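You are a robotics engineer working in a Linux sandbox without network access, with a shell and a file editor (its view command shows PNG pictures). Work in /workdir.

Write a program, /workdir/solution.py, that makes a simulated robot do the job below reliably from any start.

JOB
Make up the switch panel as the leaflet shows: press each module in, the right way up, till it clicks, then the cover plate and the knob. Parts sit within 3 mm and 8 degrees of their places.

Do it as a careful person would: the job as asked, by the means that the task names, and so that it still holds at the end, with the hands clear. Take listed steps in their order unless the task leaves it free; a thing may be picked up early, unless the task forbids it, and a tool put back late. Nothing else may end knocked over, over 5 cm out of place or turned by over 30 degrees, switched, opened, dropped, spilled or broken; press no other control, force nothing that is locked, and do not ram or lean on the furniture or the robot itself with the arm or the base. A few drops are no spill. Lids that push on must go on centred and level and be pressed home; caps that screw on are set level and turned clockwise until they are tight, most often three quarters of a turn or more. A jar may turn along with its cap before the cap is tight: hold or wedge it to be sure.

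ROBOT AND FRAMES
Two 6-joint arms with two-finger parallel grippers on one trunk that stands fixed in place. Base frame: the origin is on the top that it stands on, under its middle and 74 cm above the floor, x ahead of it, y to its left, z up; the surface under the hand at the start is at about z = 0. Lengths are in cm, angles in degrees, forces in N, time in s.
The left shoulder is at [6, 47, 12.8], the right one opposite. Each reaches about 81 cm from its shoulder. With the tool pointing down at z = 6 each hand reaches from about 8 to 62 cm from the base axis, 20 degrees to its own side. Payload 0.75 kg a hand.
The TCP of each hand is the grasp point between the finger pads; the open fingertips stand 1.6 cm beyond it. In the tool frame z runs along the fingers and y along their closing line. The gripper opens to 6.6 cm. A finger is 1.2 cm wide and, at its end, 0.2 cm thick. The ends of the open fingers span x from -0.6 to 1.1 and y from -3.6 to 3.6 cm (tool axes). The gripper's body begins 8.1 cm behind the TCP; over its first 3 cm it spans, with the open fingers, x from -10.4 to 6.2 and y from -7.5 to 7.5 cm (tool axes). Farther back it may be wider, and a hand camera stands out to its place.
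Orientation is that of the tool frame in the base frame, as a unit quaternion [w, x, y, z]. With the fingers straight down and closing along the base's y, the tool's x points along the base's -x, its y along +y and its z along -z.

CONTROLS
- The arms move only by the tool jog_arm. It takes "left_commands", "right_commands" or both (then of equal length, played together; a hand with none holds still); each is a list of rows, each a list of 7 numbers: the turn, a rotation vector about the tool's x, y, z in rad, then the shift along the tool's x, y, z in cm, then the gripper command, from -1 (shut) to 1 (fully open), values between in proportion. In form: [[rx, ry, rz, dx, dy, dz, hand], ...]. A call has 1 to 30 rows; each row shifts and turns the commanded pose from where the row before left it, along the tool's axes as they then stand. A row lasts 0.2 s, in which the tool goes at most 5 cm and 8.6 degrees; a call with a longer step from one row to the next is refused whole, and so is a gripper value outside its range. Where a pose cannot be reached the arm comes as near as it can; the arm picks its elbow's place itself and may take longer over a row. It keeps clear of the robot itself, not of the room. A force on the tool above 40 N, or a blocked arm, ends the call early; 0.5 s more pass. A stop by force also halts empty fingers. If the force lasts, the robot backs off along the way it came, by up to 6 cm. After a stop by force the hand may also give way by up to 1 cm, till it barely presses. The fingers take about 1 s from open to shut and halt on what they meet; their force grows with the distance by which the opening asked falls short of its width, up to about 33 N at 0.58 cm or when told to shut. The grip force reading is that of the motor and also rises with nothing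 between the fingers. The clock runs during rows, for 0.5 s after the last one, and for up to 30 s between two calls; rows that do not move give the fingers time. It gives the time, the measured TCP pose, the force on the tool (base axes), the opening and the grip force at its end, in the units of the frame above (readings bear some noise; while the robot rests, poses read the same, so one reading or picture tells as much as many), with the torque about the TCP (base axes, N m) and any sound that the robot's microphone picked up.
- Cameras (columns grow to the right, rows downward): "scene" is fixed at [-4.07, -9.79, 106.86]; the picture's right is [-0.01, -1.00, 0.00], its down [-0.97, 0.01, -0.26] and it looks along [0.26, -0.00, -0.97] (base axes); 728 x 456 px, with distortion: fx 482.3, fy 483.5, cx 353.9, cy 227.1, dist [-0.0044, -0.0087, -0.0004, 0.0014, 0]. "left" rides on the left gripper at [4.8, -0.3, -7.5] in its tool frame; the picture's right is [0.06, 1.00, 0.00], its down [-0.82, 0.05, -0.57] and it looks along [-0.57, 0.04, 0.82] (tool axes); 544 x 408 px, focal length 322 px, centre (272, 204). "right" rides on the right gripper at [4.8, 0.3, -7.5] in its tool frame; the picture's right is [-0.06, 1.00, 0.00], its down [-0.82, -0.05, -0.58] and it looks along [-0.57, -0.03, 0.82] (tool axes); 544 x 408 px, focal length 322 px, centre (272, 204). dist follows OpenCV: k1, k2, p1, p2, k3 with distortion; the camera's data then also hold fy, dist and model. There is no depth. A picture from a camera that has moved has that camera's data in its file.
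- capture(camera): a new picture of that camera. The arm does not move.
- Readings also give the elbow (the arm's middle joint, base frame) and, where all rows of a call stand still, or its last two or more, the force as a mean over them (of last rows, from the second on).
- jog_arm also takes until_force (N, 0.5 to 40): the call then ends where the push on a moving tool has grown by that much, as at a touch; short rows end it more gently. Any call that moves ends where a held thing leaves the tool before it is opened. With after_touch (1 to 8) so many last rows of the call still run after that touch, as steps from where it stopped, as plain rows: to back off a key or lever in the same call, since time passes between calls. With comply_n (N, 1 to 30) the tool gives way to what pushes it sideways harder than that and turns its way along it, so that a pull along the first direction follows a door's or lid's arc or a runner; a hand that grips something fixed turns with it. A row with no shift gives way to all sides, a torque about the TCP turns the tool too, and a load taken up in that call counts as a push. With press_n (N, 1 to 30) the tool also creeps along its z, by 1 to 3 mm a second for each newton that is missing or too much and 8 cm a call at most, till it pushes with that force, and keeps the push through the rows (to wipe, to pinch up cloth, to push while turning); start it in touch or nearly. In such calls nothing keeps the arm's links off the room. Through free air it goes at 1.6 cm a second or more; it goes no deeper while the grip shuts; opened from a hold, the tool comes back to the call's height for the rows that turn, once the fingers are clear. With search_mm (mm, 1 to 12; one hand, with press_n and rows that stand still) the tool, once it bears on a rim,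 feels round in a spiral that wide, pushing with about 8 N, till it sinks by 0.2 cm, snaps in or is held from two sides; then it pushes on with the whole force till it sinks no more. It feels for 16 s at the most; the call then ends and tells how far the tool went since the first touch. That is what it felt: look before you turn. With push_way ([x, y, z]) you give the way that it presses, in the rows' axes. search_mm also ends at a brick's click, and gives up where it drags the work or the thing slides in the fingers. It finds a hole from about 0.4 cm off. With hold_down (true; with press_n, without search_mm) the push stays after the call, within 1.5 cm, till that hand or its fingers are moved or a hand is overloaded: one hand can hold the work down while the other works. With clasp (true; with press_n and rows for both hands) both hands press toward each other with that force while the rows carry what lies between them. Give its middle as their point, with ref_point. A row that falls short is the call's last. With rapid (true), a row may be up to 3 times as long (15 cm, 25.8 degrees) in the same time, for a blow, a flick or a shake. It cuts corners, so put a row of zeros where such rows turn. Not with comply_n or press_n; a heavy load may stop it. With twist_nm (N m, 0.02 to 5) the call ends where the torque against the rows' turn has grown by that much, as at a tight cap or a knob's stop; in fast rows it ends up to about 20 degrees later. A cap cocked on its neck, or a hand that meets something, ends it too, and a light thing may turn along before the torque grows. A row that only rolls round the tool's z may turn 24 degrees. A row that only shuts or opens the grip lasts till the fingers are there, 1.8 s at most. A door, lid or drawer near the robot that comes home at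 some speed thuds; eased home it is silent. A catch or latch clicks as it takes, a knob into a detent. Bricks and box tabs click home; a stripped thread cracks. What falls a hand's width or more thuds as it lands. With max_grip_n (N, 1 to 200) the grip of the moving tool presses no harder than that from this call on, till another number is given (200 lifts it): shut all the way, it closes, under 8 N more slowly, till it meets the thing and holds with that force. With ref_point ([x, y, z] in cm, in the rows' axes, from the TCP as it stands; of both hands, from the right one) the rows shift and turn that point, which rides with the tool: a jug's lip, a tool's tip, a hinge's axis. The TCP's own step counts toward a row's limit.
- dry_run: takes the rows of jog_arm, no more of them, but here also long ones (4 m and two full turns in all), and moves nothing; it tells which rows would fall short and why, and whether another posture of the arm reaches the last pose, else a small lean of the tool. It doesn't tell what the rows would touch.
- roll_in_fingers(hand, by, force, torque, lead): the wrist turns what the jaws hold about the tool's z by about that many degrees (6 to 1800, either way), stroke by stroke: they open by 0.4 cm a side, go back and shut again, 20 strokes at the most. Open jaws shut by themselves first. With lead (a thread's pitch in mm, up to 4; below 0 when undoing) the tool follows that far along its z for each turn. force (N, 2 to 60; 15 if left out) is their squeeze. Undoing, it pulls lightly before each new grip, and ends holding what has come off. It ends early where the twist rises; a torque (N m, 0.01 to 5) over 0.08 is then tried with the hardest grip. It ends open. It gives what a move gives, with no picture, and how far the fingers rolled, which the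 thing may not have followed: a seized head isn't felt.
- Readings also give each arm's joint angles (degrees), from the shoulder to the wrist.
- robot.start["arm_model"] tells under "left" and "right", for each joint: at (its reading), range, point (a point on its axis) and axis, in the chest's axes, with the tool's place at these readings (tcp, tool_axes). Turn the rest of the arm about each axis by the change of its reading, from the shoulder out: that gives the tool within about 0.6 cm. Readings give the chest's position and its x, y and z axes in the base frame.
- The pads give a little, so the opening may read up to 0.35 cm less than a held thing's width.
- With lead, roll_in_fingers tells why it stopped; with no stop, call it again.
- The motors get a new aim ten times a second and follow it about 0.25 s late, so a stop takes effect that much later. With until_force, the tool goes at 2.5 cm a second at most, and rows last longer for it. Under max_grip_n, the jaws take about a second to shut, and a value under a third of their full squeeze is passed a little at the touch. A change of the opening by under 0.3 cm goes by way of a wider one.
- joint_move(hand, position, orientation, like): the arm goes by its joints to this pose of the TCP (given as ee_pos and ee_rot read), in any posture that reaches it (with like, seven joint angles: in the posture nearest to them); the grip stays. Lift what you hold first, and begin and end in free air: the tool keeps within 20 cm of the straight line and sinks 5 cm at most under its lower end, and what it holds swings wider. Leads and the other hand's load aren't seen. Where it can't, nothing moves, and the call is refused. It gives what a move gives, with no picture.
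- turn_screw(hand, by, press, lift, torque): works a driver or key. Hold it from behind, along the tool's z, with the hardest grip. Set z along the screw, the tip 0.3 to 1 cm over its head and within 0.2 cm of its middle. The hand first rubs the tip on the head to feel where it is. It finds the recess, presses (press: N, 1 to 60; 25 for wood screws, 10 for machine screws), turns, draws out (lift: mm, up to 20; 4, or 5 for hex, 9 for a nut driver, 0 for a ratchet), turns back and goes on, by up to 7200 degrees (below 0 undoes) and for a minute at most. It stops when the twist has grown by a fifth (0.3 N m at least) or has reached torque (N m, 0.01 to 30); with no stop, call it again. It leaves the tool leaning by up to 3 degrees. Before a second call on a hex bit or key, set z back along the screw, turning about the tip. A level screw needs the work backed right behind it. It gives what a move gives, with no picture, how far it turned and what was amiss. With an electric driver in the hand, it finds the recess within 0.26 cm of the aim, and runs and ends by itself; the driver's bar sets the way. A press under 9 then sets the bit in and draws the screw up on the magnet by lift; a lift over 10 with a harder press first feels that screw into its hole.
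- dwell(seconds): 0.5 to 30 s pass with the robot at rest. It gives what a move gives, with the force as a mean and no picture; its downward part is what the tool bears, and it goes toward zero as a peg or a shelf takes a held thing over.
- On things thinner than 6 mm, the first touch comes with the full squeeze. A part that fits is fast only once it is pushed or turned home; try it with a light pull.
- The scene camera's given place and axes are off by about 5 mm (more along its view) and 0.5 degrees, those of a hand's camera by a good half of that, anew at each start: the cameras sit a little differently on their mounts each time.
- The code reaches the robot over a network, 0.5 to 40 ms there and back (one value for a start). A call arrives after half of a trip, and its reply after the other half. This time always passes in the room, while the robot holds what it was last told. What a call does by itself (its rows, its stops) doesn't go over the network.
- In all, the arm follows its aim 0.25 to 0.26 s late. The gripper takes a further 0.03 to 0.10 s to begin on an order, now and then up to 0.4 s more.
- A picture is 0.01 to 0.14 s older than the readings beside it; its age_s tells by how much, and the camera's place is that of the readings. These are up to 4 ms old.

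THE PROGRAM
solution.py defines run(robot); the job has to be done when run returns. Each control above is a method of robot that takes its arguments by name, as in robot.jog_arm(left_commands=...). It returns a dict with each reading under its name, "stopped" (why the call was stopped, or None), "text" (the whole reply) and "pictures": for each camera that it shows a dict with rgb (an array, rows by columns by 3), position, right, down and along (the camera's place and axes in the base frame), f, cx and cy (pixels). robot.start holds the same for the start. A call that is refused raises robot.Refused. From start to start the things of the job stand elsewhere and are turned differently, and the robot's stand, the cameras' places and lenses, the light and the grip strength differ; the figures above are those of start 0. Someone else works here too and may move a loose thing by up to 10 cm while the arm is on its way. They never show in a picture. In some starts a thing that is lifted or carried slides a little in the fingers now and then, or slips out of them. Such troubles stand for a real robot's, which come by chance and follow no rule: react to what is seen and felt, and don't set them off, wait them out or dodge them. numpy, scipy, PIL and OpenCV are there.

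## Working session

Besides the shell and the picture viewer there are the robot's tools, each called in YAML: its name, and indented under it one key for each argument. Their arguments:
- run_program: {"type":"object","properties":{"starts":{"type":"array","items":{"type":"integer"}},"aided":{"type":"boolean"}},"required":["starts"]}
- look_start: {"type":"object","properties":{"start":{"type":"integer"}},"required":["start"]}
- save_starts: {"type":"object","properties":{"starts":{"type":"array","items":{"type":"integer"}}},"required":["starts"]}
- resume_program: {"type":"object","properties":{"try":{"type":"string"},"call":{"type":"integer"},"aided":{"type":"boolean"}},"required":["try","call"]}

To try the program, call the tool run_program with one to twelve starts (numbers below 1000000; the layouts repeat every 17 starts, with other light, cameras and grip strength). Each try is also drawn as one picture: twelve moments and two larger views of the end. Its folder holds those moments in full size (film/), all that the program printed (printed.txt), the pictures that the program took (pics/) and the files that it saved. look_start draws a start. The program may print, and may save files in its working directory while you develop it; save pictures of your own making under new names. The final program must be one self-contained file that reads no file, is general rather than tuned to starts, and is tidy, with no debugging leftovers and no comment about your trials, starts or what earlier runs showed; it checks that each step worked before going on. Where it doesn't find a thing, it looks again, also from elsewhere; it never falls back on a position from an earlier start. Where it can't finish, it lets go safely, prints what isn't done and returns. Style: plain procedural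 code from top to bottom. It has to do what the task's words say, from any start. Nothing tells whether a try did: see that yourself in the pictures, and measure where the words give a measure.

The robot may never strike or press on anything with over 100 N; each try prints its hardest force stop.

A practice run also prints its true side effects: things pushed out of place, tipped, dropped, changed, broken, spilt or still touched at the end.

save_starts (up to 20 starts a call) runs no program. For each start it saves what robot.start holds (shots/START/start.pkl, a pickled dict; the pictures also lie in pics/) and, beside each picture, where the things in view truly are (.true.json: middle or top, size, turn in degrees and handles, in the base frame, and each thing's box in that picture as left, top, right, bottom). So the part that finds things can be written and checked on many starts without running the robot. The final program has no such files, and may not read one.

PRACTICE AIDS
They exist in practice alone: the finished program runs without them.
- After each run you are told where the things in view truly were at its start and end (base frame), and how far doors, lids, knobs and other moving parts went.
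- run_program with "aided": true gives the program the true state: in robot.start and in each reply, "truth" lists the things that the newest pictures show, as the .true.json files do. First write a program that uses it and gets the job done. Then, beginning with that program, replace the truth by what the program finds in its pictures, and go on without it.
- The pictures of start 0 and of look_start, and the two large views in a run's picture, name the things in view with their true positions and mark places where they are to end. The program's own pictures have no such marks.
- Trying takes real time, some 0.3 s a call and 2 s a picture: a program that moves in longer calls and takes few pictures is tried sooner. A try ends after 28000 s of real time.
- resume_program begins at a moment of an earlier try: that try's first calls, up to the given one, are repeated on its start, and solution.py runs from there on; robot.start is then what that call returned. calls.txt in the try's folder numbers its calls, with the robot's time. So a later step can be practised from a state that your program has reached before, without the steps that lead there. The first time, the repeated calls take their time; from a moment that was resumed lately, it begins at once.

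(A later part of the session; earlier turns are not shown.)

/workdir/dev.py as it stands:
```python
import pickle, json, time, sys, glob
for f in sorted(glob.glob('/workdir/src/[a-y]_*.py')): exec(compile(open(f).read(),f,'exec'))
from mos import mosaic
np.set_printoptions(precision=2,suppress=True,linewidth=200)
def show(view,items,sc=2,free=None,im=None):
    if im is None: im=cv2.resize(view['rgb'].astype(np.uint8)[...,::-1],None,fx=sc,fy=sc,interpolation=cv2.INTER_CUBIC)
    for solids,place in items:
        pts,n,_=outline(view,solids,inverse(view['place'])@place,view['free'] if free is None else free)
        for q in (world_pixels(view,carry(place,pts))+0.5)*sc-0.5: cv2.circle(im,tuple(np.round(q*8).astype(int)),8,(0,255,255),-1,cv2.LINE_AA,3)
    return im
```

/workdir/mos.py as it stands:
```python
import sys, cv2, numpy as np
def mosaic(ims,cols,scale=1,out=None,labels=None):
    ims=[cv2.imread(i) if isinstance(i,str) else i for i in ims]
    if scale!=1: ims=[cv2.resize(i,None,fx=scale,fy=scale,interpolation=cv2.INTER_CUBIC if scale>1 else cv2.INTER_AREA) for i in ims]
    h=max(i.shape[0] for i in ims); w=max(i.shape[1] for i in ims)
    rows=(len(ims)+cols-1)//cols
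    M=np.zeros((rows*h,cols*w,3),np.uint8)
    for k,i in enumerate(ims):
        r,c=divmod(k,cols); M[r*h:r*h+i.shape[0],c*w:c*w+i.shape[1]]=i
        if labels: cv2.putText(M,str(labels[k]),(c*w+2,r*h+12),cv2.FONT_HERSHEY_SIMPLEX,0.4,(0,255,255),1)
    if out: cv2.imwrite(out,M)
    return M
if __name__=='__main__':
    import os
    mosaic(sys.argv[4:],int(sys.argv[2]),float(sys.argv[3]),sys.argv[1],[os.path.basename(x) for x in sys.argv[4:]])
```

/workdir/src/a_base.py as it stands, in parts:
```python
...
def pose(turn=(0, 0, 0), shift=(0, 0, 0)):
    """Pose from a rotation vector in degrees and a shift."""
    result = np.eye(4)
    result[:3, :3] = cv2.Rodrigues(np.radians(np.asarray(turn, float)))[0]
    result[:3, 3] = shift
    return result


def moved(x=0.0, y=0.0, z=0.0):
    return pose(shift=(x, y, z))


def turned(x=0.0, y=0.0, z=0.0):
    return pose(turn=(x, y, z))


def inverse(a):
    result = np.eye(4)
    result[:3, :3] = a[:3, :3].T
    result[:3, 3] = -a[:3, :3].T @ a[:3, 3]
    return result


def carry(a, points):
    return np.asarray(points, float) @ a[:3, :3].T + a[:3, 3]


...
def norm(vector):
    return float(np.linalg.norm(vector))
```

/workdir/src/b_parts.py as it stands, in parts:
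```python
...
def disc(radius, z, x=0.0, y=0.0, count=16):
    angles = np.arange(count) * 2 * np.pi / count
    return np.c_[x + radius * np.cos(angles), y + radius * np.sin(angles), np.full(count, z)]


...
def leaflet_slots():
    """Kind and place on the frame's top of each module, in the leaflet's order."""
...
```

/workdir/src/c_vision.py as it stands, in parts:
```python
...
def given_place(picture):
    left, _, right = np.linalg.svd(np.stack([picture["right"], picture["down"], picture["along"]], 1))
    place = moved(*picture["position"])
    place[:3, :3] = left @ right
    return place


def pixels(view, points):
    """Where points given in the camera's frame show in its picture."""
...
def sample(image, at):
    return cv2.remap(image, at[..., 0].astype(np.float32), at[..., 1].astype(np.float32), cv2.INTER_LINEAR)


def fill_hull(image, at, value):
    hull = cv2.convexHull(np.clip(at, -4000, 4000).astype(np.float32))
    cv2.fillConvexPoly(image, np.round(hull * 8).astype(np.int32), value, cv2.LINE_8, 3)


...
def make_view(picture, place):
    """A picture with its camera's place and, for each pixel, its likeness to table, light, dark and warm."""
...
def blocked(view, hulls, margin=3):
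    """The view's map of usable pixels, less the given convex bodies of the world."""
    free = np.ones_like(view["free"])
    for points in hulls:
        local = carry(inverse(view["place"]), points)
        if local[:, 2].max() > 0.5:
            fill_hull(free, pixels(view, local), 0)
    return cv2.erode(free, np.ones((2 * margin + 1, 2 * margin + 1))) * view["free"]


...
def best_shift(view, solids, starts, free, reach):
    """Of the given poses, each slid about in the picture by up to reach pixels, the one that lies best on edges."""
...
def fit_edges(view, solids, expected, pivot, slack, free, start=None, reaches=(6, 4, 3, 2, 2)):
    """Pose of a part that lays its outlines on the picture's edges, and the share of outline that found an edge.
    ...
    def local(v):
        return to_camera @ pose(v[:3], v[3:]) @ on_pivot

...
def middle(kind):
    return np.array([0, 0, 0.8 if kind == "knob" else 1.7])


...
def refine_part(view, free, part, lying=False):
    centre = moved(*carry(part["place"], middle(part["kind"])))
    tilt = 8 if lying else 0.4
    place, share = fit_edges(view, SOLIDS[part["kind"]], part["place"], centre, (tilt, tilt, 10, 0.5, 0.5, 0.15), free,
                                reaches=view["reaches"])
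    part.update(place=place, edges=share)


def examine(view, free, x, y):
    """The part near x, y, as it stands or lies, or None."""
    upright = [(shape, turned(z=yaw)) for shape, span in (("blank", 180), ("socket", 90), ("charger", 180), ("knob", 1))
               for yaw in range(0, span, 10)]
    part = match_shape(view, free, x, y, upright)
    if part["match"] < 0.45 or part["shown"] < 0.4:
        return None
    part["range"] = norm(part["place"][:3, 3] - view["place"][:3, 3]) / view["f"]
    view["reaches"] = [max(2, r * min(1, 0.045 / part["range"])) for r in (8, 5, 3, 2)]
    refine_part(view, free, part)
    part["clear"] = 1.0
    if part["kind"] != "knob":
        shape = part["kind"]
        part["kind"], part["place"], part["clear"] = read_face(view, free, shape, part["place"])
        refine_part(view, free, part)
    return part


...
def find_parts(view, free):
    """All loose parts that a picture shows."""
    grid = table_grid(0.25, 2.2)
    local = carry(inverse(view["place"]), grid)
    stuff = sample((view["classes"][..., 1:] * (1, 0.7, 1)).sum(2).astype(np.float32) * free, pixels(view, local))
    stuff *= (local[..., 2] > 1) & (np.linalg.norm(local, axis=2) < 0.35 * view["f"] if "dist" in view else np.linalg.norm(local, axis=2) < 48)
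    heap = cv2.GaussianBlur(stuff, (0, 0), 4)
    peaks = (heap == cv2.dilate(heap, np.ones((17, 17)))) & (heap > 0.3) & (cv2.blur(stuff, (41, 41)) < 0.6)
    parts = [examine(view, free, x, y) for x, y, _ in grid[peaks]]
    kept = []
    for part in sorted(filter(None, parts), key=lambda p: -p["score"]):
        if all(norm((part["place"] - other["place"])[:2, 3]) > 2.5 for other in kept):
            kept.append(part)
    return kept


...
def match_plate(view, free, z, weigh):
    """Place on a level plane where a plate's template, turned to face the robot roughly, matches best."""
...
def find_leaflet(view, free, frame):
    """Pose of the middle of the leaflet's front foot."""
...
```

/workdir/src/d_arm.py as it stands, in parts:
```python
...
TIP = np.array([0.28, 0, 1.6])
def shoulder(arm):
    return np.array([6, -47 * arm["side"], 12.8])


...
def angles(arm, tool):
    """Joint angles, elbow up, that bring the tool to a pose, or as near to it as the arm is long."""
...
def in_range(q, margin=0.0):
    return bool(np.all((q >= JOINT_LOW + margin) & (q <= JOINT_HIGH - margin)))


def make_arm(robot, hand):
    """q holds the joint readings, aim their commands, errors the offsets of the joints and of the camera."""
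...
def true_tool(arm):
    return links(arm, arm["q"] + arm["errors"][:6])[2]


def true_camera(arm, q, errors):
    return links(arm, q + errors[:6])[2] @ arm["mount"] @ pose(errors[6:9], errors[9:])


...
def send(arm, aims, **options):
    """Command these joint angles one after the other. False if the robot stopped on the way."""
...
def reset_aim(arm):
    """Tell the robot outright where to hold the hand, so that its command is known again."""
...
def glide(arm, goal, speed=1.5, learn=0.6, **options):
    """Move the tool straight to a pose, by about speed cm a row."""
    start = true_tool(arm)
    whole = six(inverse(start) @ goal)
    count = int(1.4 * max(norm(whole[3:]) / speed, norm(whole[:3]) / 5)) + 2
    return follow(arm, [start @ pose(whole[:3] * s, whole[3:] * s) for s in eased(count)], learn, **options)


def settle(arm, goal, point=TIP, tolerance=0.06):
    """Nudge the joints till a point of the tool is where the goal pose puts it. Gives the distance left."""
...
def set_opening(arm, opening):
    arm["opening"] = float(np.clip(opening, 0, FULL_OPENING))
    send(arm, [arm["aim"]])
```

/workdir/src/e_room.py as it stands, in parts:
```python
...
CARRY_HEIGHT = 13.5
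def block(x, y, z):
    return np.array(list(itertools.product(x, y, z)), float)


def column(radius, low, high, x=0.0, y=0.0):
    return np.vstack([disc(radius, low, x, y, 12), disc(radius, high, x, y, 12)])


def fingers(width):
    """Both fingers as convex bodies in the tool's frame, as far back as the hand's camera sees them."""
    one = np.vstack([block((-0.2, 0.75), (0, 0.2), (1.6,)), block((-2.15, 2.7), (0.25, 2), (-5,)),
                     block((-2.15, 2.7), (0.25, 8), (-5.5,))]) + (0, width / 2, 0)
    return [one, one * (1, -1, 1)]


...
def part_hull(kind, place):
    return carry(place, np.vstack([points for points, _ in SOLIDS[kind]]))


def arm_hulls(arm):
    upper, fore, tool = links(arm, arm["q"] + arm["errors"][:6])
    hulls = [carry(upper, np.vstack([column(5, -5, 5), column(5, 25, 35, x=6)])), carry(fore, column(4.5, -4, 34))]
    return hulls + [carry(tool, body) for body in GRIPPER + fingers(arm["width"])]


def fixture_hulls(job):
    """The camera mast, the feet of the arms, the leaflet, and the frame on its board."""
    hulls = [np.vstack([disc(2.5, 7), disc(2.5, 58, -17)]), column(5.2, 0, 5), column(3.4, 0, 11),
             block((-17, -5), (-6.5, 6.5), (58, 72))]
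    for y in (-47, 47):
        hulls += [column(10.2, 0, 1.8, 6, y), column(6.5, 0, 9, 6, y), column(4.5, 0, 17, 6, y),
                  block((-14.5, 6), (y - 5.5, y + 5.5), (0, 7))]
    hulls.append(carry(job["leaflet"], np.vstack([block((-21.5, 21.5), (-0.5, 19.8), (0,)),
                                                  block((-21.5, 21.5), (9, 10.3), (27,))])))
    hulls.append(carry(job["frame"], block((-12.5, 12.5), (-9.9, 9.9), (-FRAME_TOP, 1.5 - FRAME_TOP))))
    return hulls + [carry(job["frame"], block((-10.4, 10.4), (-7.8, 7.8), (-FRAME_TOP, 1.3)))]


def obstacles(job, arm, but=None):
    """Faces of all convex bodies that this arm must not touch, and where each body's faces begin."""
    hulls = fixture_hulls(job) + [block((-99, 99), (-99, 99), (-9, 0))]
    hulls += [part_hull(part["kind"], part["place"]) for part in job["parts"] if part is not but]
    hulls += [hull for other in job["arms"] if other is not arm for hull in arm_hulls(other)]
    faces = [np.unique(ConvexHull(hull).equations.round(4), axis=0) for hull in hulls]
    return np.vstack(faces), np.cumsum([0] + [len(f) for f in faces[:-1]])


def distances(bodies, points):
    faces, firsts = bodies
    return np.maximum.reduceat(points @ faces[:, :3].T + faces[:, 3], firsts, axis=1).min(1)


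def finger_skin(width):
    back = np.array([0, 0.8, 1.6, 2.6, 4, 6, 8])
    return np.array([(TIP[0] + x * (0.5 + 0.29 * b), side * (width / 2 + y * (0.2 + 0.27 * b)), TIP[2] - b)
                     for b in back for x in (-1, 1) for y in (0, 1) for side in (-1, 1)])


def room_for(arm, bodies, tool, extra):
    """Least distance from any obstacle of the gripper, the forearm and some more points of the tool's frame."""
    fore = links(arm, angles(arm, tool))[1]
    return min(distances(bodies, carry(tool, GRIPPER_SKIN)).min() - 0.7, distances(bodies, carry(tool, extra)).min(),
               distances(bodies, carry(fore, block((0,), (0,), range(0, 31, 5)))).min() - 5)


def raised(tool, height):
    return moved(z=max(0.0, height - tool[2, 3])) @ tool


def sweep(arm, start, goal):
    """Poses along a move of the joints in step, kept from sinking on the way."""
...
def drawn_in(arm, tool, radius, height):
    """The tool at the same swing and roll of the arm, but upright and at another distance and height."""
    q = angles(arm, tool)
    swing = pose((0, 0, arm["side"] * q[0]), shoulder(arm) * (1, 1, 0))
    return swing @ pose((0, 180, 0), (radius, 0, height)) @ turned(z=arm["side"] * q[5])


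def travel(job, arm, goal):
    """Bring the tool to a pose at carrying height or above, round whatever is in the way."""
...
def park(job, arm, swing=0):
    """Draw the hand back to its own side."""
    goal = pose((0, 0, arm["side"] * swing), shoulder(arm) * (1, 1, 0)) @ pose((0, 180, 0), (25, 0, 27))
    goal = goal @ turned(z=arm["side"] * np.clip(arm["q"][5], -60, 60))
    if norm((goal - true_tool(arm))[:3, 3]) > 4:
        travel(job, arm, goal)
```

View /workdir/v/b.png

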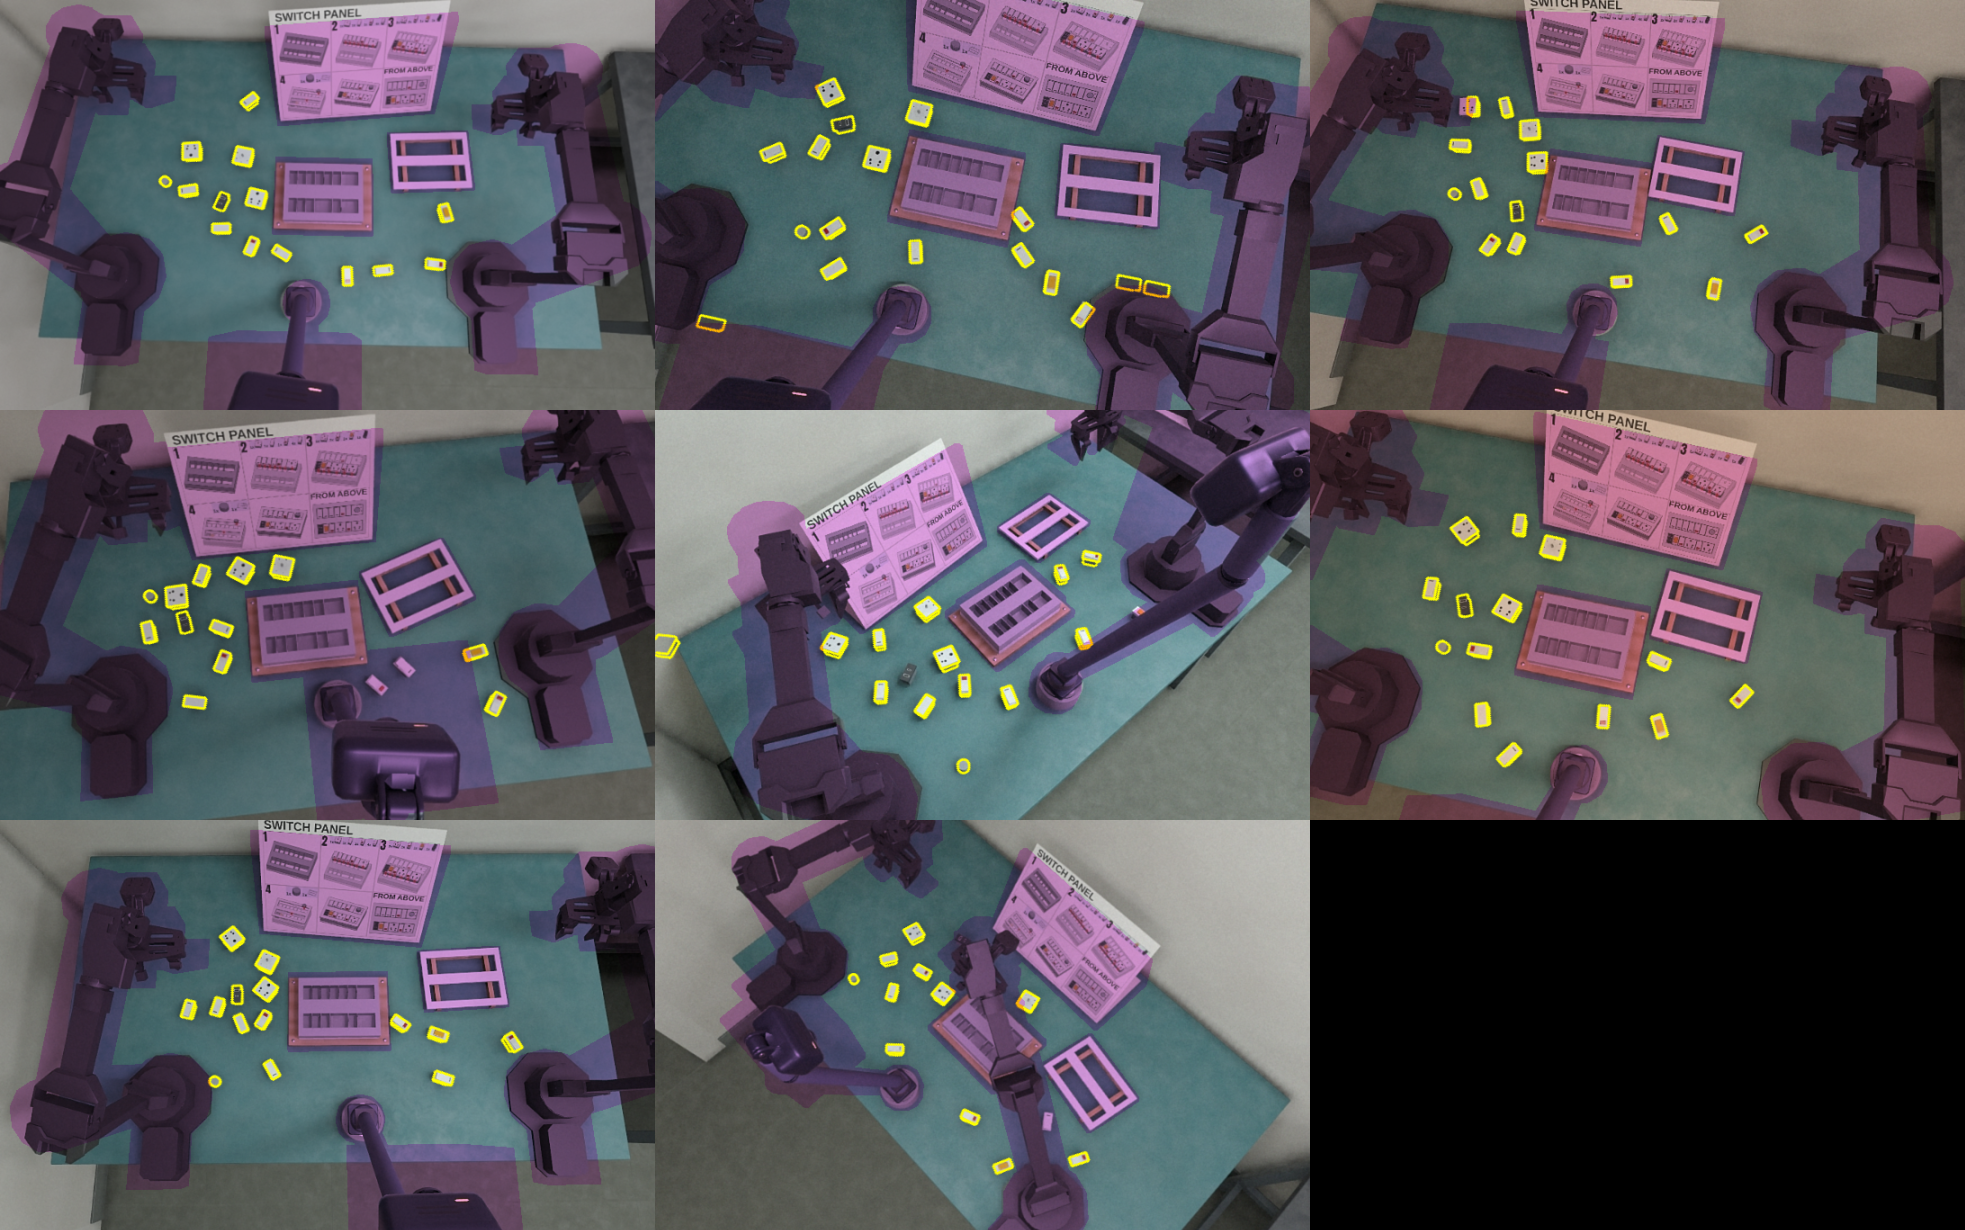

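```bash
cd /workdir && python3 - <<'EOF'
s=open('src/e_room.py').read()
s=s.replace('''column(3.4, 0, 11),
             block((-17, -5), (-6.5, 6.5), (58, 72))]''','''column(3.4, 0, 11)]''')
open('src/e_room.py','w').write(s)
s=open('src/c_vision.py').read()
s=s.replace('''        if local[:, 2].max() > 0.5:
            fill_hull(free, pixels(view, local), 0)
''','''        ahead, behind = local[local[:, 2] > 2, None], local[None, local[:, 2] <= 2]
        cuts = ahead + (behind - ahead) * (ahead[..., 2:] - 2) / (ahead[..., 2:] - behind[..., 2:])
        if len(ahead):
            fill_hull(free, pixels(view, np.vstack([ahead[:, 0], cuts.reshape(-1, 3)])), 0)
''')
s=s.replace('''    if part["match"] < 0.45 or part["shown"] < 0.4:''','''    if part["match"] < 0.3 or part["shown"] < 0.45:''')
s=s.replace('''        refine_part(view, free, part)
    return part
''','''        refine_part(view, free, part)
    return part if part["edges"] > 0.52 else None
''').replace("(heap > 0.3)","(heap > 0.2)")
open('src/c_vision.py','w').write(s)
EOF
cat > src/f_look.py <<'EOF'

# ---------------------------------------------------------------- looking


def look(arm):
    """A new picture from the hand's camera, with the fingers blanked out."""
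    picture = arm["robot"].capture(camera=arm["hand"])["pictures"][arm["hand"]]
    arm["q"] = angles(arm, given_place(picture) @ inverse(arm["mount"]))
    view = make_view(picture, true_camera(arm, arm["q"], arm["errors"]))
    margin = 4 if len(arm["sightings"]) > 3 else 14
    view["free"] = blocked(view, [carry(true_tool(arm), finger) for finger in fingers(arm["width"])], margin)
    return view


def seat(slot):
    """Pose on the frame of a module that is home in its slot."""
    return moved(slot["x"], slot["y"], -BODY_HEIGHT)


def panel_solids(job):
    """The frame with what is in it so far."""
    solids = SOLIDS["frame"][:1] + [hole for hole, slot in zip(SOLIDS["frame"][1:], job["slots"]) if not slot["home"]]
    if job["cover_home"]:
        solids = list(SOLIDS["cover"])
    return solids + [(carry(seat(slot), points), paint) for slot in job["slots"] if slot["home"]
                     for points, paint in SOLIDS[slot["kind"]][1:]]


def viewpoints(job, arm, count):
    """Tool poses that look at the frame and together tell most about the errors of the arm."""
    bodies, centre, options = obstacles(job, arm), job["frame"][:3, 3], []
    x, y, _ = centre - shoulder(arm)
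    for distance, roll, (tilt, bearing) in itertools.product(
            (19, 27), range(-150, 151, 50), [(0, 0), (20, 0), (35, 0), (45, 0), (22, 90), (22, -90), (15, 180), (35, 45), (35, -45)]):
        tool = turned(z=np.degrees(np.arctan2(y, x)) + bearing) @ turned(y=180 - tilt) @ turned(z=bearing + roll)
        ray = carry(tool, (-0.42, 0, 0.91))
        tool[:3, 3] = centre - distance * ray - carry(tool, arm["mount"][:3, 3])
        q = angles(arm, tool)
        if ray[2] < -0.55 and tool[2, 3] > CARRY_HEIGHT and in_range(q, 5) and room_for(arm, bodies, tool, finger_skin(6.6)) > 4:
            seen = inverse(true_camera(arm, q, np.zeros(12))) @ job["frame"]
            slopes = [gap(true_camera(arm, q, step) @ seen, job["frame"]) * 100 for step in np.eye(12) * 0.01]
            slopes = np.vstack([slopes, np.eye(6)[2:]]).T / SIGHTING_NOISE[:, None]
            options.append((tool, slopes.T @ slopes, q[5]))
    known, chosen = np.diag(np.r_[ERROR_SIZES, FRAME_DOUBT] ** -2.0), []
    while options and len(chosen) < count:
        chosen.append(options.pop(int(np.argmax([np.linalg.slogdet(known + told)[1] for _, told, _ in options]))))
        known = known + chosen[-1][1]
    return [tool for tool, _, _ in sorted(chosen, key=lambda option: option[2])]


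ERROR_SIZES = np.array([0.7, 0.7, 0.7, 2, 2, 2, 0.3, 0.3, 0.3, 0.3, 0.3, 0.3])
FRAME_DOUBT = np.array([1.5, 1.5, 1.5, 0.05])
SIGHTING_NOISE = np.array([0.12, 0.12, 0.1, 0.04, 0.04, 0.04])


def solve_errors(job):
    """Errors of both arms, and the frame's pose, that agree best with all sightings of the frame."""
    def frame(values):
        return moved(*values[25:]) @ job["frame_in_scene"] @ turned(z=values[24])

    def misses(values):
        result = [values / np.r_[ERROR_SIZES, ERROR_SIZES, FRAME_DOUBT]]
        for arm, errors in zip(job["arms"], (values[:12], values[12:24])):
            result += [gap(true_camera(arm, q, errors) @ seen, frame(values)) / SIGHTING_NOISE for q, seen in arm["sightings"]]
        return np.concatenate(result)

    found = least_squares(misses, np.r_[job["arms"][0]["errors"], job["arms"][1]["errors"], six(
        inverse(job["frame_in_scene"]) @ job["frame"])[2], gap(job["frame"], job["frame_in_scene"])[3:]],
        loss="soft_l1", f_scale=2, max_nfev=12).x
    job["arms"][0]["errors"], job["arms"][1]["errors"], job["frame"] = found[:12], found[12:24], frame(found)


def calibrate(job, arm):
    """Learn how far the joint readings and the camera's mount are off, by looking at the frame from several sides."""
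    for tool in viewpoints(job, arm, 7):
        if not travel(job, arm, tool):
            continue
        view, frame, solids = look(arm), job["frame"], panel_solids(job)
        starts = [frame @ pose((0, 0, yaw), (0, 0, z)) for yaw in (-6, -3, 0, 3, 6) for z in (-1.5, 0, 1.5)]
        start = best_shift(view, solids, starts, view["free"], 64 if len(arm["sightings"]) < 3 else 20)
        seen, share = fit_edges(view, solids, frame, frame, (9, 9, 9, 5, 5, 5), view["free"], start, (10, 8, 6, 4, 3, 2, 2))
        trace("sighting", arm["hand"], share, gap(seen, frame))
        if share > 0.6:
            arm["sightings"].append((arm["q"], inverse(view["place"]) @ seen))
            solve_errors(job)
    return len(arm["sightings"]) > 3


def place_of(part):
    return carry(part["place"], middle(part["kind"]))


def notice_parts(job, view, arm=None):
    """Bring the list of loose parts up to date with a picture."""
    hulls = fixture_hulls(job) + [hull for other in job["arms"] if other is not arm for hull in arm_hulls(other)]
    covers = [part for part in job["parts"] if part["kind"] == "cover"]
    free = blocked(view, hulls + [part_hull("cover", part["place"]) for part in covers], 2)
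    found, kept = find_parts(view, free), covers
    for old in job["parts"]:
        if old["kind"] == "cover":
            continue
        same = [new for new in found if norm(place_of(new) - place_of(old)) < 2.5]
        if same and old["range"] < 0.7 * same[0]["range"] and norm(place_of(same[0]) - place_of(old)) < 1.2:
            found = [new for new in found if new is not same[0]]
            kept.append(old)
        elif not same:
            around = carry(inverse(view["place"]), place_of(old) + disc(2.5, 0))
            plain_to_see = around[:, 2].min() > 3 and sample(free, pixels(view, around)[None]).min() > 0.99
            if not plain_to_see or norm(around.mean(0)) / view["f"] > 1.2 * max(old["range"], 0.08):
                kept.append(old)
    job["parts"] = kept + found


def look_from_above(job):
    """A new picture from the scene camera, with both arms drawn back."""
    picture = job["robot"].capture(camera="scene")["pictures"]["scene"]
    view = make_view(picture, moved(*gap(job["frame"], job["frame_in_scene"])[3:]) @ given_place(picture))
    view["free"] = blocked(view, [hull for arm in job["arms"] for hull in arm_hulls(arm)], 1)
    return view


def find_cover(job, view):
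    score, place = match_plate(view, blocked(view, fixture_hulls(job)[-1:], 1), 2.4, cover_weights)
    place = place @ moved(z=-0.8)
    place, share = fit_edges(view, SOLIDS["cover"], place, place, (0.1, 0.1, 3, 1, 1, 0.05), view["free"], reaches=(4, 3, 2))
    trace("cover", score, share, six(place))
    if score > 0.3 and share > 0.5:
        job["parts"] = [part for part in job["parts"] if part["kind"] != "cover"]
        job["parts"].append({"kind": "cover", "place": place, "range": 0.25, "clear": 1.0})


def see_panel(job, arm, view, near):
    """Where the panel shows in a picture, most exactly about the pose near; None if it doesn't."""
    held = [part_hull(arm["held"]["kind"], true_tool(arm) @ arm["held"]["in_hand"])] if arm["held"] else []
    if arm["held"] and arm["held"]["kind"] == "cover":
        held = [carry(true_tool(arm) @ arm["held"]["in_hand"], points) for points, _ in SOLIDS["cover"]]
    free, solids = blocked(view, held, 4), panel_solids(job)
    start = best_shift(view, solids, [job["frame"]], free, 12)
    frame, share = fit_edges(view, solids, job["frame"], near, (0.3, 0.3, 0.5, 0.3, 0.3, 0.2), free, start, (6, 4, 3, 2, 2))
    trace("panel", share, gap(frame @ inverse(job["frame"]) @ near, near))
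    return frame if share > 0.4 else None


def see_held(arm, view):
    """Bring the pose of the held part in the fingers up to date. False if it doesn't show there."""
    held, tool = arm["held"], true_tool(arm)
    solids, expected, pivot = SOLIDS[held["kind"]], tool @ held["in_hand"], tool @ moved(TIP[0], 0, 0.5)
    slack = (1.0, 6, 1.0, 0.4, 0.15, 0.4)
    place, share = fit_edges(view, solids, expected, pivot, slack, view["free"], reaches=(8, 6, 4, 3, 2, 2))
    if share < 0.6:
        starts = [pivot @ pose((0, pitch, 0), (0, 0, z)) @ inverse(pivot) @ expected
                  for pitch in range(-30, 31, 10) for z in (-0.3, 0.3, 0.9)]
        start = best_shift(view, solids, starts, view["free"], 30)
        other = fit_edges(view, solids, start, pivot, slack, view["free"], reaches=(8, 6, 4, 3, 2, 2))
        place, share = other if other[1] > share + 0.05 else (place, share)
    trace("held", share, six(inverse(pivot) @ place @ inverse(expected) @ pivot))
    held["in_hand"] = inverse(tool) @ place
    return share > 0.35
EOF
cat > src/g_job.py <<'EOF'

# ---------------------------------------------------------------- choosing a hand and a grip

GRIP_LEVEL = {"knob": 1.0, "cover": 0.62}
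GRIP_DEPTH = {"knob": 0.7, "cover": 0.32}
GRIP_WIDTH = {"knob": 2.36, "cover": 2.7}


def grasp(kind, yaw, lean):
    """Pose of the tool in a part's frame. The fingers close along the part's y, turned by yaw."""
    return (moved(z=GRIP_LEVEL.get(kind, 2.62)) @ turned(z=yaw) @ turned(y=180 + lean)
            @ moved(*-TIP + (0, 0, GRIP_DEPTH.get(kind, 1.4))))


def strain(arm, tool):
    """How awkward a pose is for the arm, with the way down to it; infinite if it can't be reached."""
    low, high = angles(arm, tool), angles(arm, raised(tool, CARRY_HEIGHT))
    if not (in_range(low, 3) and in_range(high, 3)):
        return np.inf
    return max(0, 55 - high[2]) / 10 + max(0, abs(low[5]) - 120) / 40 + max(0, 35 - low[4]) / 10


def crowding(arm, bodies, kind, tool, opening):
    """How near to other things the hand comes there and on the way down; infinite if it touches."""
    tips = finger_skin(GRIP_WIDTH.get(kind, 4.5) + opening)
    room = min(room_for(arm, bodies, at, tips[tips[:, 2] < 1]) for at in (tool, raised(tool, CARRY_HEIGHT)))
    return np.inf if room < 0.05 else max(0, 1 - room) * 3


def cheapest(options, dearer):
    """The option, a tuple that starts with its cost, that is cheapest once dearer(option) is added."""
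    best = (np.inf,)
    for option in sorted(options, key=lambda option: option[0]):
        if option[0] >= best[0]:
            break
        best = min(best, (option[0] + dearer(option), *option[1:]), key=lambda option: option[0])
    return best


def ways_to_move(job, kind, place, goals):
    """Cost, arm, grip and goal of each way to take a part from its place to one of the goals in one go."""
    yaws = range(0, 360, 30) if kind == "knob" else (0, 180)
    for arm, yaw, lean in itertools.product(job["arms"], yaws, (0, -8, 8, -16, 16, -24, 24)):
        grip = grasp(kind, yaw, lean)
        cost = strain(arm, place @ grip) + (lean / 12) ** 2
        for goal in goals if cost < np.inf else []:
            yield cost + strain(arm, goal @ grip), arm, grip, goal


def plan_move(job, part, place, goals):
    bodies = {arm["hand"]: obstacles(dict(job, arms=[]), arm, part) for arm in job["arms"]}

    def dearer(option):
        _, arm, grip, goal = option
        return (crowding(arm, bodies[arm["hand"]], part["kind"], place @ grip, 1.4)
                + crowding(arm, bodies[arm["hand"]], part["kind"], raised(goal @ grip, goal[2, 3] + 5.5), 0.8))

    return cheapest(ways_to_move(job, part["kind"], place, goals), dearer)


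def free_spots(job, part):
    """Clear places on the table that are nearest to both arms."""
    bodies = obstacles(dict(job, arms=[]), None, part)
    spots = block(np.arange(4, 48, 2), np.arange(-30, 31, 2), (0,))
    spots = spots[np.minimum(distances(bodies, spots + (0, 0, 9)) * 0.7, distances(bodies, spots + (0, 0, 1.2), -1)) > 4.6]
    spots = sorted(spots, key=lambda spot: max(norm((spot - shoulder(arm))[:2]) for arm in job["arms"]))
    chosen = []
    for spot in spots:
        if len(chosen) < 8 and all(norm(spot - other) > 4 for other in chosen):
            chosen.append(spot)
    return chosen


def plan_fetch(job, part, goals):
    """Cost, arm, grip and goal of the next move for a part: to one of the goals, or first to a handier place."""
    direct = plan_move(job, part, part["place"], goals)
    if direct[0] < 5 or part["kind"] == "cover":
        return direct
    onward = []
    for spot, yaw in itertools.product(free_spots(job, part), range(0, 360, 45)):
        place = pose((0, 0, yaw), spot)
        cost = sum(min([way[0] for way in ways_to_move(job, part["kind"], a, b)] + [np.inf])
                   for a, b in ((part["place"], [place]), (place, goals)))
        onward.append((cost, place))
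    cost, *rest = cheapest(onward, lambda option: plan_move(job, part, part["place"], [option[1]])[0]
                           + plan_move(job, part, option[1], goals)[0] - option[0])
    if cost + 4 < direct[0]:
        return (cost + 4, *plan_move(job, part, part["place"], rest)[1:])
    return direct


# ---------------------------------------------------------------- handling


def take_turn(job, arm):
    for other in job["arms"]:
        if other is not arm:
            park(job, other)


def pick(job, arm, part, grip):
    """Take hold of a part. False if it isn't there as planned."""
    kind, width = part["kind"], GRIP_WIDTH.get(part["kind"], 4.5)
    take_turn(job, arm)
    arm["opening"] = width + 1.6
    if not travel(job, arm, raised(part["place"] @ grip, CARRY_HEIGHT)):
        return False
    view = look(arm)
    if kind != "cover":
        planned = part
        notice_parts(job, view, arm)
        part = min(job["parts"], key=lambda other: norm(place_of(other) - place_of(planned)))
        if part["kind"] != kind or norm(place_of(part) - place_of(planned)) > 2.5:
            return False
        if kind == "knob":
            part["place"][:3, :3] = planned["place"][:3, :3]
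        if kind in ("blank", "amber") and part["place"][:3, 0] @ planned["place"][:3, 0] < 0:
            part["place"] = part["place"] @ turned(z=180)
        if norm(gap(part["place"], planned["place"])[:3]) > 15:
            return False
    else:
        start = best_shift(view, SOLIDS[kind], [part["place"] @ turned(z=z) for z in (-2, 0, 2)], view["free"], 30)
        part["place"], share = fit_edges(view, SOLIDS[kind], part["place"], part["place"], (0.3, 0.3, 3, 1, 1, 0.2), view["free"], start)
        trace("cover seen", share)
    above = moved(z=3.4)
    glide(arm, above @ part["place"] @ grip, 2.0)
    view = look(arm)
    centre = moved(*place_of(part))
    place, share = fit_edges(view, SOLIDS[kind], part["place"], centre, (0.3, 0.3, 0.01 if kind == "knob" else 3, 0.3, 0.3, 0.2), view["free"],
                             reaches=(10, 6, 4, 3, 2))
    trace("near", share, gap(place, part["place"]), six(place))
    if share < 0.4:
        return False
    part["place"] = place
    settle(arm, above @ place @ grip, tolerance=0.2)
    glide(arm, place @ grip, 1.0)
    trace("at grip", settle(arm, place @ grip, tolerance=0.1))
    set_opening(arm, 0)
    trace("width", arm["width"])
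    if abs(arm["width"] - width + 0.1) > 0.3:
        set_opening(arm, width + 1.6)
        return False
    in_hand = inverse(true_tool(arm)) @ place
    in_hand[:3, :3], in_hand[1, 3] = inverse(grip)[:3, :3], 0
    arm["held"] = {"kind": kind, "in_hand": in_hand}
    job["parts"] = [other for other in job["parts"] if other is not part]
    return True


def let_go(arm, clearance=0.8):
    set_opening(arm, GRIP_WIDTH.get(arm["held"]["kind"], 4.5) + clearance)
    arm["held"] = None


def put_down(job, arm, place):
    held = arm["held"]
    if not travel(job, arm, raised(place @ inverse(held["in_hand"]), CARRY_HEIGHT)) or not see_held(arm, look(arm)):
        return False
    goal = place @ inverse(held["in_hand"])
    glide(arm, moved(z=1) @ goal, 2.0)
    glide(arm, moved(z=-0.15) @ goal, 0.5, 0.0)
    let_go(arm, 1.4)
    job["parts"].append({"kind": held["kind"], "place": place, "range": 0.1, "clear": 1.0})
    return True


def line_up(job, arm, target, height):
    """Hold the part this high over its target, a pose on the frame. Gives the target as last seen, or None."""
    held, goal = arm["held"], job["frame"] @ target
    if not travel(job, arm, raised(goal @ inverse(held["in_hand"]), CARRY_HEIGHT)):
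        return None
    for attempt in range(4):
        view = look(arm)
        frame = see_panel(job, arm, view, job["frame"] @ moved(*target[:2, 3])) if see_held(arm, view) else None
        if frame is None:
            return None
        goal = frame @ target
        over = goal @ moved(z=height) @ inverse(held["in_hand"])
        miss = gap(goal @ moved(z=height), true_tool(arm) @ held["in_hand"])
        trace("miss", miss)
        if attempt and norm(miss[3:5]) < 0.08 and norm(miss[:3]) < 0.8:
            break
        if not attempt:
            glide(arm, over, 1.2)
        trace("settled", settle(arm, over, held["in_hand"][:3, 3]))
    return goal


def press(arm, spot, force):
    """Press straight down on a spot with the fingertips, keeping the tool's lean."""
    tool = true_tool(arm)
    tool[:3, 3] += spot - carry(tool, TIP)
    glide(arm, moved(z=0.5) @ tool, 1.0)
    settle(arm, moved(z=0.5) @ tool, tolerance=0.15)
    for f in force:
        send(arm, [arm["aim"]] * 6, press_n=f, push_way=(-tool[2, :3]).tolist())
        trace("press", f, carry(true_tool(arm), TIP) - spot, arm["reply"][arm["hand"] + "_force"], extras(arm["reply"]))
    arm.update(aim=arm["q"].copy(), aim_known=False)


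def insert_module(job, arm, slot, target):
    held = arm["held"]
    goal = line_up(job, arm, target, BODY_HEIGHT + 1.7)
    if goal is None:
        return False
    inside_slot = goal @ moved(z=BODY_HEIGHT - 0.8)
    glide(arm, inside_slot @ inverse(held["in_hand"]), 0.5, 0.0)
    trace("inserted", gap(true_tool(arm) @ held["in_hand"], inside_slot), arm["reply"][arm["hand"] + "_force"], extras(arm["reply"]))
    let_go(arm)
    trace("released", extras(arm["reply"]))
    glide(arm, moved(z=4) @ true_tool(arm), 1.5)
    view = look(arm)
    place, share = fit_edges(view, SOLIDS[slot["kind"]][1:], goal, goal, (1, 1, 1, 0.1, 0.1, 1), view["free"], reaches=(14, 10, 6, 4, 3, 2))
    trace("lies", share, gap(place, goal))
    set_opening(arm, 1.6 if slot["kind"] == "regulator" else 0)
    press(arm, carry(goal, (0, 0, FACE_HEIGHT + 0.8)), (4, 8, 12, 18, 25))
    glide(arm, moved(z=6) @ true_tool(arm), 1.5, 0.0)
    slot["home"] = True
    return True


def fetch(job, kind, goals):
    """Get a part of this kind into a hand that can take it to one of the goals. Gives that arm and goal, or None."""
    for _ in range(8):
        options = [(0.0, part) for part in job["parts"] if part["kind"] == kind]
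        plans = [(plan_fetch(job, part, goals), part) for _, part in options]
        plans = [(plan, part) for plan, part in plans if plan[0] < np.inf]
        if not plans:
            return None
        (cost, arm, grip, goal), part = min(plans, key=lambda plan: plan[0][0])
        trace("plan", kind, cost, arm["hand"], part["place"][:2, 3], six(grip @ turned(y=180))[:3], goal[:3, 3])
        if not pick(job, arm, part, grip):
            continue
        if any(goal is other for other in goals):
            return arm, goal
        put_down(job, arm, goal)
    return None


def begin(robot):
    job = {"robot": robot, "arms": [make_arm(robot, hand) for hand in ("left", "right")], "parts": [],
           "slots": [dict(slot, home=False) for slot in leaflet_slots()], "cover_home": False,
           "frame": np.eye(4), "frame_in_scene": np.eye(4)}
    for arm in job["arms"]:
        reset_aim(arm)
        start = true_tool(arm)
        near = drawn_in(arm, start, 25, 27)
        follow(arm, sweep(arm, start, near))
        follow(arm, sweep(arm, near, pose((0, 180, 0), shoulder(arm) * (1, 1, 0) + (25, 0, 27))))
    view = look_from_above(job)
    score, frame = match_plate(view, view["free"], FRAME_TOP, frame_weights)
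    frame, share = fit_edges(view, SOLIDS["frame"][:1], frame, frame, (0.01, 0.01, 3, 1, 1, 0.01), view["free"], reaches=(4, 3, 2))
    job["frame"] = job["frame_in_scene"] = frame
    job["leaflet"] = find_leaflet(view, view["free"], frame)[1]
    trace("frame", score, share, six(frame))
    for arm in job["arms"]:
        calibrate(job, arm)
        park(job, arm)
        trace("errors", arm["errors"], six(job["frame"]))
    job["leaflet"] = moved(*gap(job["frame"], frame)[3:]) @ job["leaflet"]
    view = look_from_above(job)
    find_cover(job, view)
    notice_parts(job, view)
    trace("parts", [(part["kind"], *part["place"][:2, 3].round().tolist()) for part in job["parts"]])
    return job


def run(robot):
    job = begin(robot)
    for slot in job["slots"][:3]:
        targets = [seat(slot) @ turned(z=yaw) for yaw in ((0, 180) if slot["kind"] in ("blank", "amber") else (0,))]
        found = fetch(job, slot["kind"], [job["frame"] @ target for target in targets])
        if not found or not insert_module(job, found[0], slot, inverse(job["frame"]) @ found[1]):
            break
EOF
python3 - <<'EOF'
s=open('/workdir/src/e_room.py').read()
s=s.replace('''def distances(bodies, points):
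    faces, firsts = bodies
    return np.maximum.reduceat(points @ faces[:, :3].T + faces[:, 3], firsts, axis=1).min(1)''','''def distances(bodies, points, count=None):
    faces, firsts = bodies
    return np.maximum.reduceat(points @ faces[:, :3].T + faces[:, 3], firsts, axis=1)[:, :count].min(1)''')
s=s.replace('''    hulls = fixture_hulls(job) + [block((-99, 99), (-99, 99), (-9, 0))]
    hulls += [part_hull(part["kind"], part["place"]) for part in job["parts"] if part is not but]
    hulls += [hull for other in job["arms"] if other is not arm for hull in arm_hulls(other)]
''','''    hulls = fixture_hulls(job) + [part_hull(part["kind"], part["place"]) for part in job["parts"] if part is not but]
    hulls += [hull for other in job["arms"] if other is not arm for hull in arm_hulls(other)]
    hulls.append(block((-99, 99), (-99, 99), (-9, 0)))
''')
open('/workdir/src/e_room.py','w').write(s)
s=open('/workdir/src/g_job.py').read()
s=s.replace("np.minimum(distances(bodies, spots + (0, 0, 9)) * 0.7, distances(bodies, spots + (0, 0, 1.2), -1)) > 4.6","distances(bodies, spots + (0, 0, 1.2), -1) > 4.6")
open('/workdir/src/g_job.py','w').write(s)
EOF
cat > harness.py <<'EOF'


# ---- practice harness
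import pickle as _pickle, time as _time, traceback as _tb
np.set_printoptions(precision=2, suppress=True, linewidth=220)
_LOG, _STATE = [], {"t": 0.0, "n": 0}
_KNOWN = ("stopped", "text", "time_s", "pictures", "truth", "chest", "left_", "right_", "left j", "right j")
def extras(reply):
    return {k: v for k, v in reply.items() if not k.startswith(_KNOWN) or k == "stopped" and v}
def trace(*a):
    line = f"{_STATE['n']:4d} {_STATE['t']:6.1f} " + " ".join(f"{x:.2f}" if isinstance(x, float) else str(x) for x in a)
    open("trace.txt", "a").write(line + "\n")
class _Robot:
    def __init__(self, robot): self._r = robot; self.start = robot.start; self.Refused = robot.Refused
    def __getattr__(self, name):
        def call(**k):
            r = getattr(self._r, name)(**k); _STATE["n"] += 1; _STATE["t"] = r.get("time_s", _STATE["t"]); _STATE["last"] = r
            if r.get("stopped"): trace("STOPPED", name, r["stopped"])
            elif name != "capture" and extras(r): trace("extra", extras(r))
            return r
        return call
_look, _follow, _run, _begin, _above = look, follow, run, begin, look_from_above
def _keep(view, **k):
    job = _STATE.get("job")
    _LOG.append(dict(k, tag="view", n=_STATE["n"], truth=_STATE["last"].get("truth"), rgb=cv2.imencode(".png", view["rgb"].astype(np.uint8))[1], free=cv2.imencode(".png", (view["free"] * 255).astype(np.uint8))[1],
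        cam={key: view[key] for key in ("f", "fy", "cx", "cy", "dist", "place") if key in view},
        job=job and _pickle.dumps({key: v for key, v in job.items() if key not in ("robot", "arms")}), arms=job and _pickle.dumps([{key: v for key, v in a.items() if key not in ("robot", "reply")} for a in job["arms"]])))
    return view
def look(arm): return _keep(_look(arm), hand=arm["hand"])
def look_from_above(job, *a, **k): _STATE["job"] = job; return _keep(_above(job, *a, **k), hand=None)
def follow(arm, path, learn=0.0, **k):
    q0, learned, known = arm["q"].copy(), arm["learned"].copy(), arm["aim_known"]; ok = _follow(arm, path, learn, **k); h = arm["hand"]
    _LOG.append(dict(tag="move", n=_STATE["n"], hand=h, q0=q0, q=arm["q"].copy(), aim=arm["aim"].copy(), path=[angles(arm, t) - arm["errors"][:6] for t in path], learn=learn, learned=learned, ok=ok, known=known, k=k, held=bool(arm["held"]), force=arm["reply"][h + "_force"], moment=arm["reply"][h + "_moment"]))
    return ok
def run(robot):
    t = _time.time(); c = _time.process_time()
    try: _run(_Robot(robot))
    except Exception: print(_tb.format_exc()); trace(_tb.format_exc())
    finally:
        _pickle.dump(_LOG, open("log.pkl", "wb")); print(f"wall {_time.time() - t:.0f} cpu {_time.process_time() - c:.0f} sim {_STATE['t']:.0f} calls {_STATE['n']}")
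EOF
cat > build.sh <<'EOF'
cd /workdir; cat src/[a-y]_*.py harness.py > solution.py; python3 -m py_compile solution.py; wc -l solution.py
EOF
sed -i '/arm\["note"\]/d' src/d_arm.py
echo "def trace(*a): print(*[f'{x:.2f}' if isinstance(x,float) else x for x in a])" >> dev.py
cat > t17.py <<'EOF'
exec(open('dev.py').read())
PAN=pickle.load(open('pan.pkl','rb'))
class R: pass
NAME={'plain':'plain','red-l':'red','blank':'blank','fan r':'regulator','black':'charger','amber':'amber','socke':'socket','grey ':'knob','white':'cover'}
def mkjob(i):
    r=R(); r.start=pickle.load(open(f'shots/{i}/start.pkl','rb')); F,C,Lf,th=PAN[i]
    job=dict(arms=[make_arm(r,h) for h in ('left','right')],frame=F,leaflet=Lf,slots=[dict(s,home=False) for s in leaflet_slots()],cover_home=False)
    job['parts']=[dict(kind=NAME[x['name'][:5]],place=pose((0,0,x['yaw']),(*x['centre'][:2],x['foot_top_z'][0]))) for x in th if x['name'][:5] in NAME]
    for a in job['arms']: a['q']=angles(a,pose((0,180,0),shoulder(a)*(1,1,0)+(25,0,27)))
    return job
if __name__=='__main__':
  for i in map(int,sys.argv[1:]):
    job=mkjob(i); t=time.time(); out=[len(viewpoints(job,a,7)) for a in job['arms']]; t1=time.time()-t
    T=[(s['kind'],[seat(s)@turned(z=y) for y in ((0,180) if s['kind'] in('blank','amber') else (0,))]) for s in job['slots']]+[('cover',[np.eye(4),turned(z=180)]),('knob',[moved(6.75,3.65,1.1)@turned(z=y) for y in range(0,360,30)])]
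    for kind,ts in T:
        goals=[job['frame']@x for x in ts]; P=[(plan_fetch(job,p,goals),p) for p in job['parts'] if p['kind']==kind]
        if not P: continue
        pl,p=min(P,key=lambda x:x[0][0]); job['parts']=[q for q in job['parts'] if q is not p]
        out.append(f"{kind[:3]}:NONE{p['place'][:2,3]}" if pl[0]==np.inf else f"{pl[1]['hand'][0]}{pl[0]:.0f}/{np.degrees(np.arcsin(pl[2][2,0])):.0f}"+('' if any(pl[3] is g for g in goals) else f'R{pl[3][0,3]:.0f},{pl[3][1,3]:.0f}'))
    print(i,f'{t1:.1f}s {time.time()-t:.0f}s',*out,flush=True)
EOF
python3 t17.py 0 3 5 6 8 12 & python3 t17.py 1 2 7 11 13 14; wait
```

```text
1 0.4s 31s 7 7 l0/-0 r0/-8 l2/-8 l2/-16 r0/-0 l4/16 r8/24 l0/-0 r0/-0 l0/-0 l0/-8 r0/-0 l7/-16R12,-10 r0/-0 l4/-0R12,-4
0 0.4s 31s 7 7 l0/-0 l0/-0 r0/-8 l2/8 r0/-0 l4/-16 l7/-8R12,-4 l0/-0 amb:NONE[  9.8 -35.3] r0/-0 l0/-8 l3/-8 l4/-16 r0/-0 l4/-0R12,-4
3 0.3s 4s 7 7 l0/-0 l0/-0 l1/-0 r3/-16 l0/-0 l0/-0 l1/-8 l0/-0 r4/-16 l0/-0 l0/-0 r1/-0 l0/-0 r1/-8 l1/-8
2 0.3s 27s 7 7 l0/-0 l0/-0 r0/-0 l2/8 r1/-0 l4/-16 l4/-0R12,-4 l0/-0 r0/-0 l0/-0 l0/-8 r1/-0 l6/-8R12,-4 r0/-0 l4/-0R12,-4
5 0.3s 37s 7 7 r0/-0 r1/-0 l4/-0R18,2 l6/8R18,2 r0/-0 r3/16 r2/-8 l3/-16 r0/-0 r0/-0 r1/-8 r1/-0 l4/-0R14,2 r0/-0 l4/-0R14,2
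7 0.3s 31s 7 7 r0/-0 r1/-0 l3/-16 l4/-16 r0/-0 l4/-0R12,-4 l5/-0R12,-4 l0/-0 r0/-0 l3/-16 l4/-0R12,-4 l4/-0R12,-4 r0/-0 l4/-0R12,-4
11 0.3s 5s 7 7 l0/-0 l0/-0 l1/-0 r2/-8 l0/-0 l0/-0 l3/-8 l0/-0 r3/-16 r3/16 l0/-0 r5/16 l2/-0 r1/-8 l1/-8
6 0.3s 32s 7 7 r0/-0 r0/-0 l4/8R14,-6 l5/-8R14,-6 r0/-0 r1/8 r3/-0 l1/-8 r0/-0 r0/-0 r3/-8 r0/-0 soc:NONE[53.3  7.5] r0/-0 l4/-0R14,-2
13 0.3s 47s 7 7 l0/-0 r1/-0 l2/-0 r5/-8 r0/-0 l3/-16 l6/-24 l0/-0 r0/-0 l0/-0 l1/-8 r1/8 l7/-0R10,12 r0/-0 l6/-24
14 0.3s 5s 7 7 l0/-0 l1/-0 l1/8 r3/-16 l0/-0 l0/-0 l1/-8 l0/-0 r4/-16 l2/8 l0/-0 r0/-0 l0/-0 r2/-8 l0/-8
8 0.3s 62s 7 7 l0/-8 l1/-8 l3/-16 pla:NONE[  7.  -34.8] r1/-0 l5/-0R16,8 l5/-0R16,8 l0/-0 r0/-0 l6/-0R12,8 r1/-8 red:NONE[ -4.  -37.4] l5/-0R12,8 r0/-0 l5/-0R12,8
12 0.3s 12s 7 7 l0/-0 l0/-0 r2/-16 l4/16 l0/-0 l0/-0 l4/16 l1/-0 r3/-16 r1/-8 l1/-0 r6/-24 l4/16 r0/-8 l0/-0
```

```bash
cd /workdir && bash build.sh
```

```text
1279 solution.py
```

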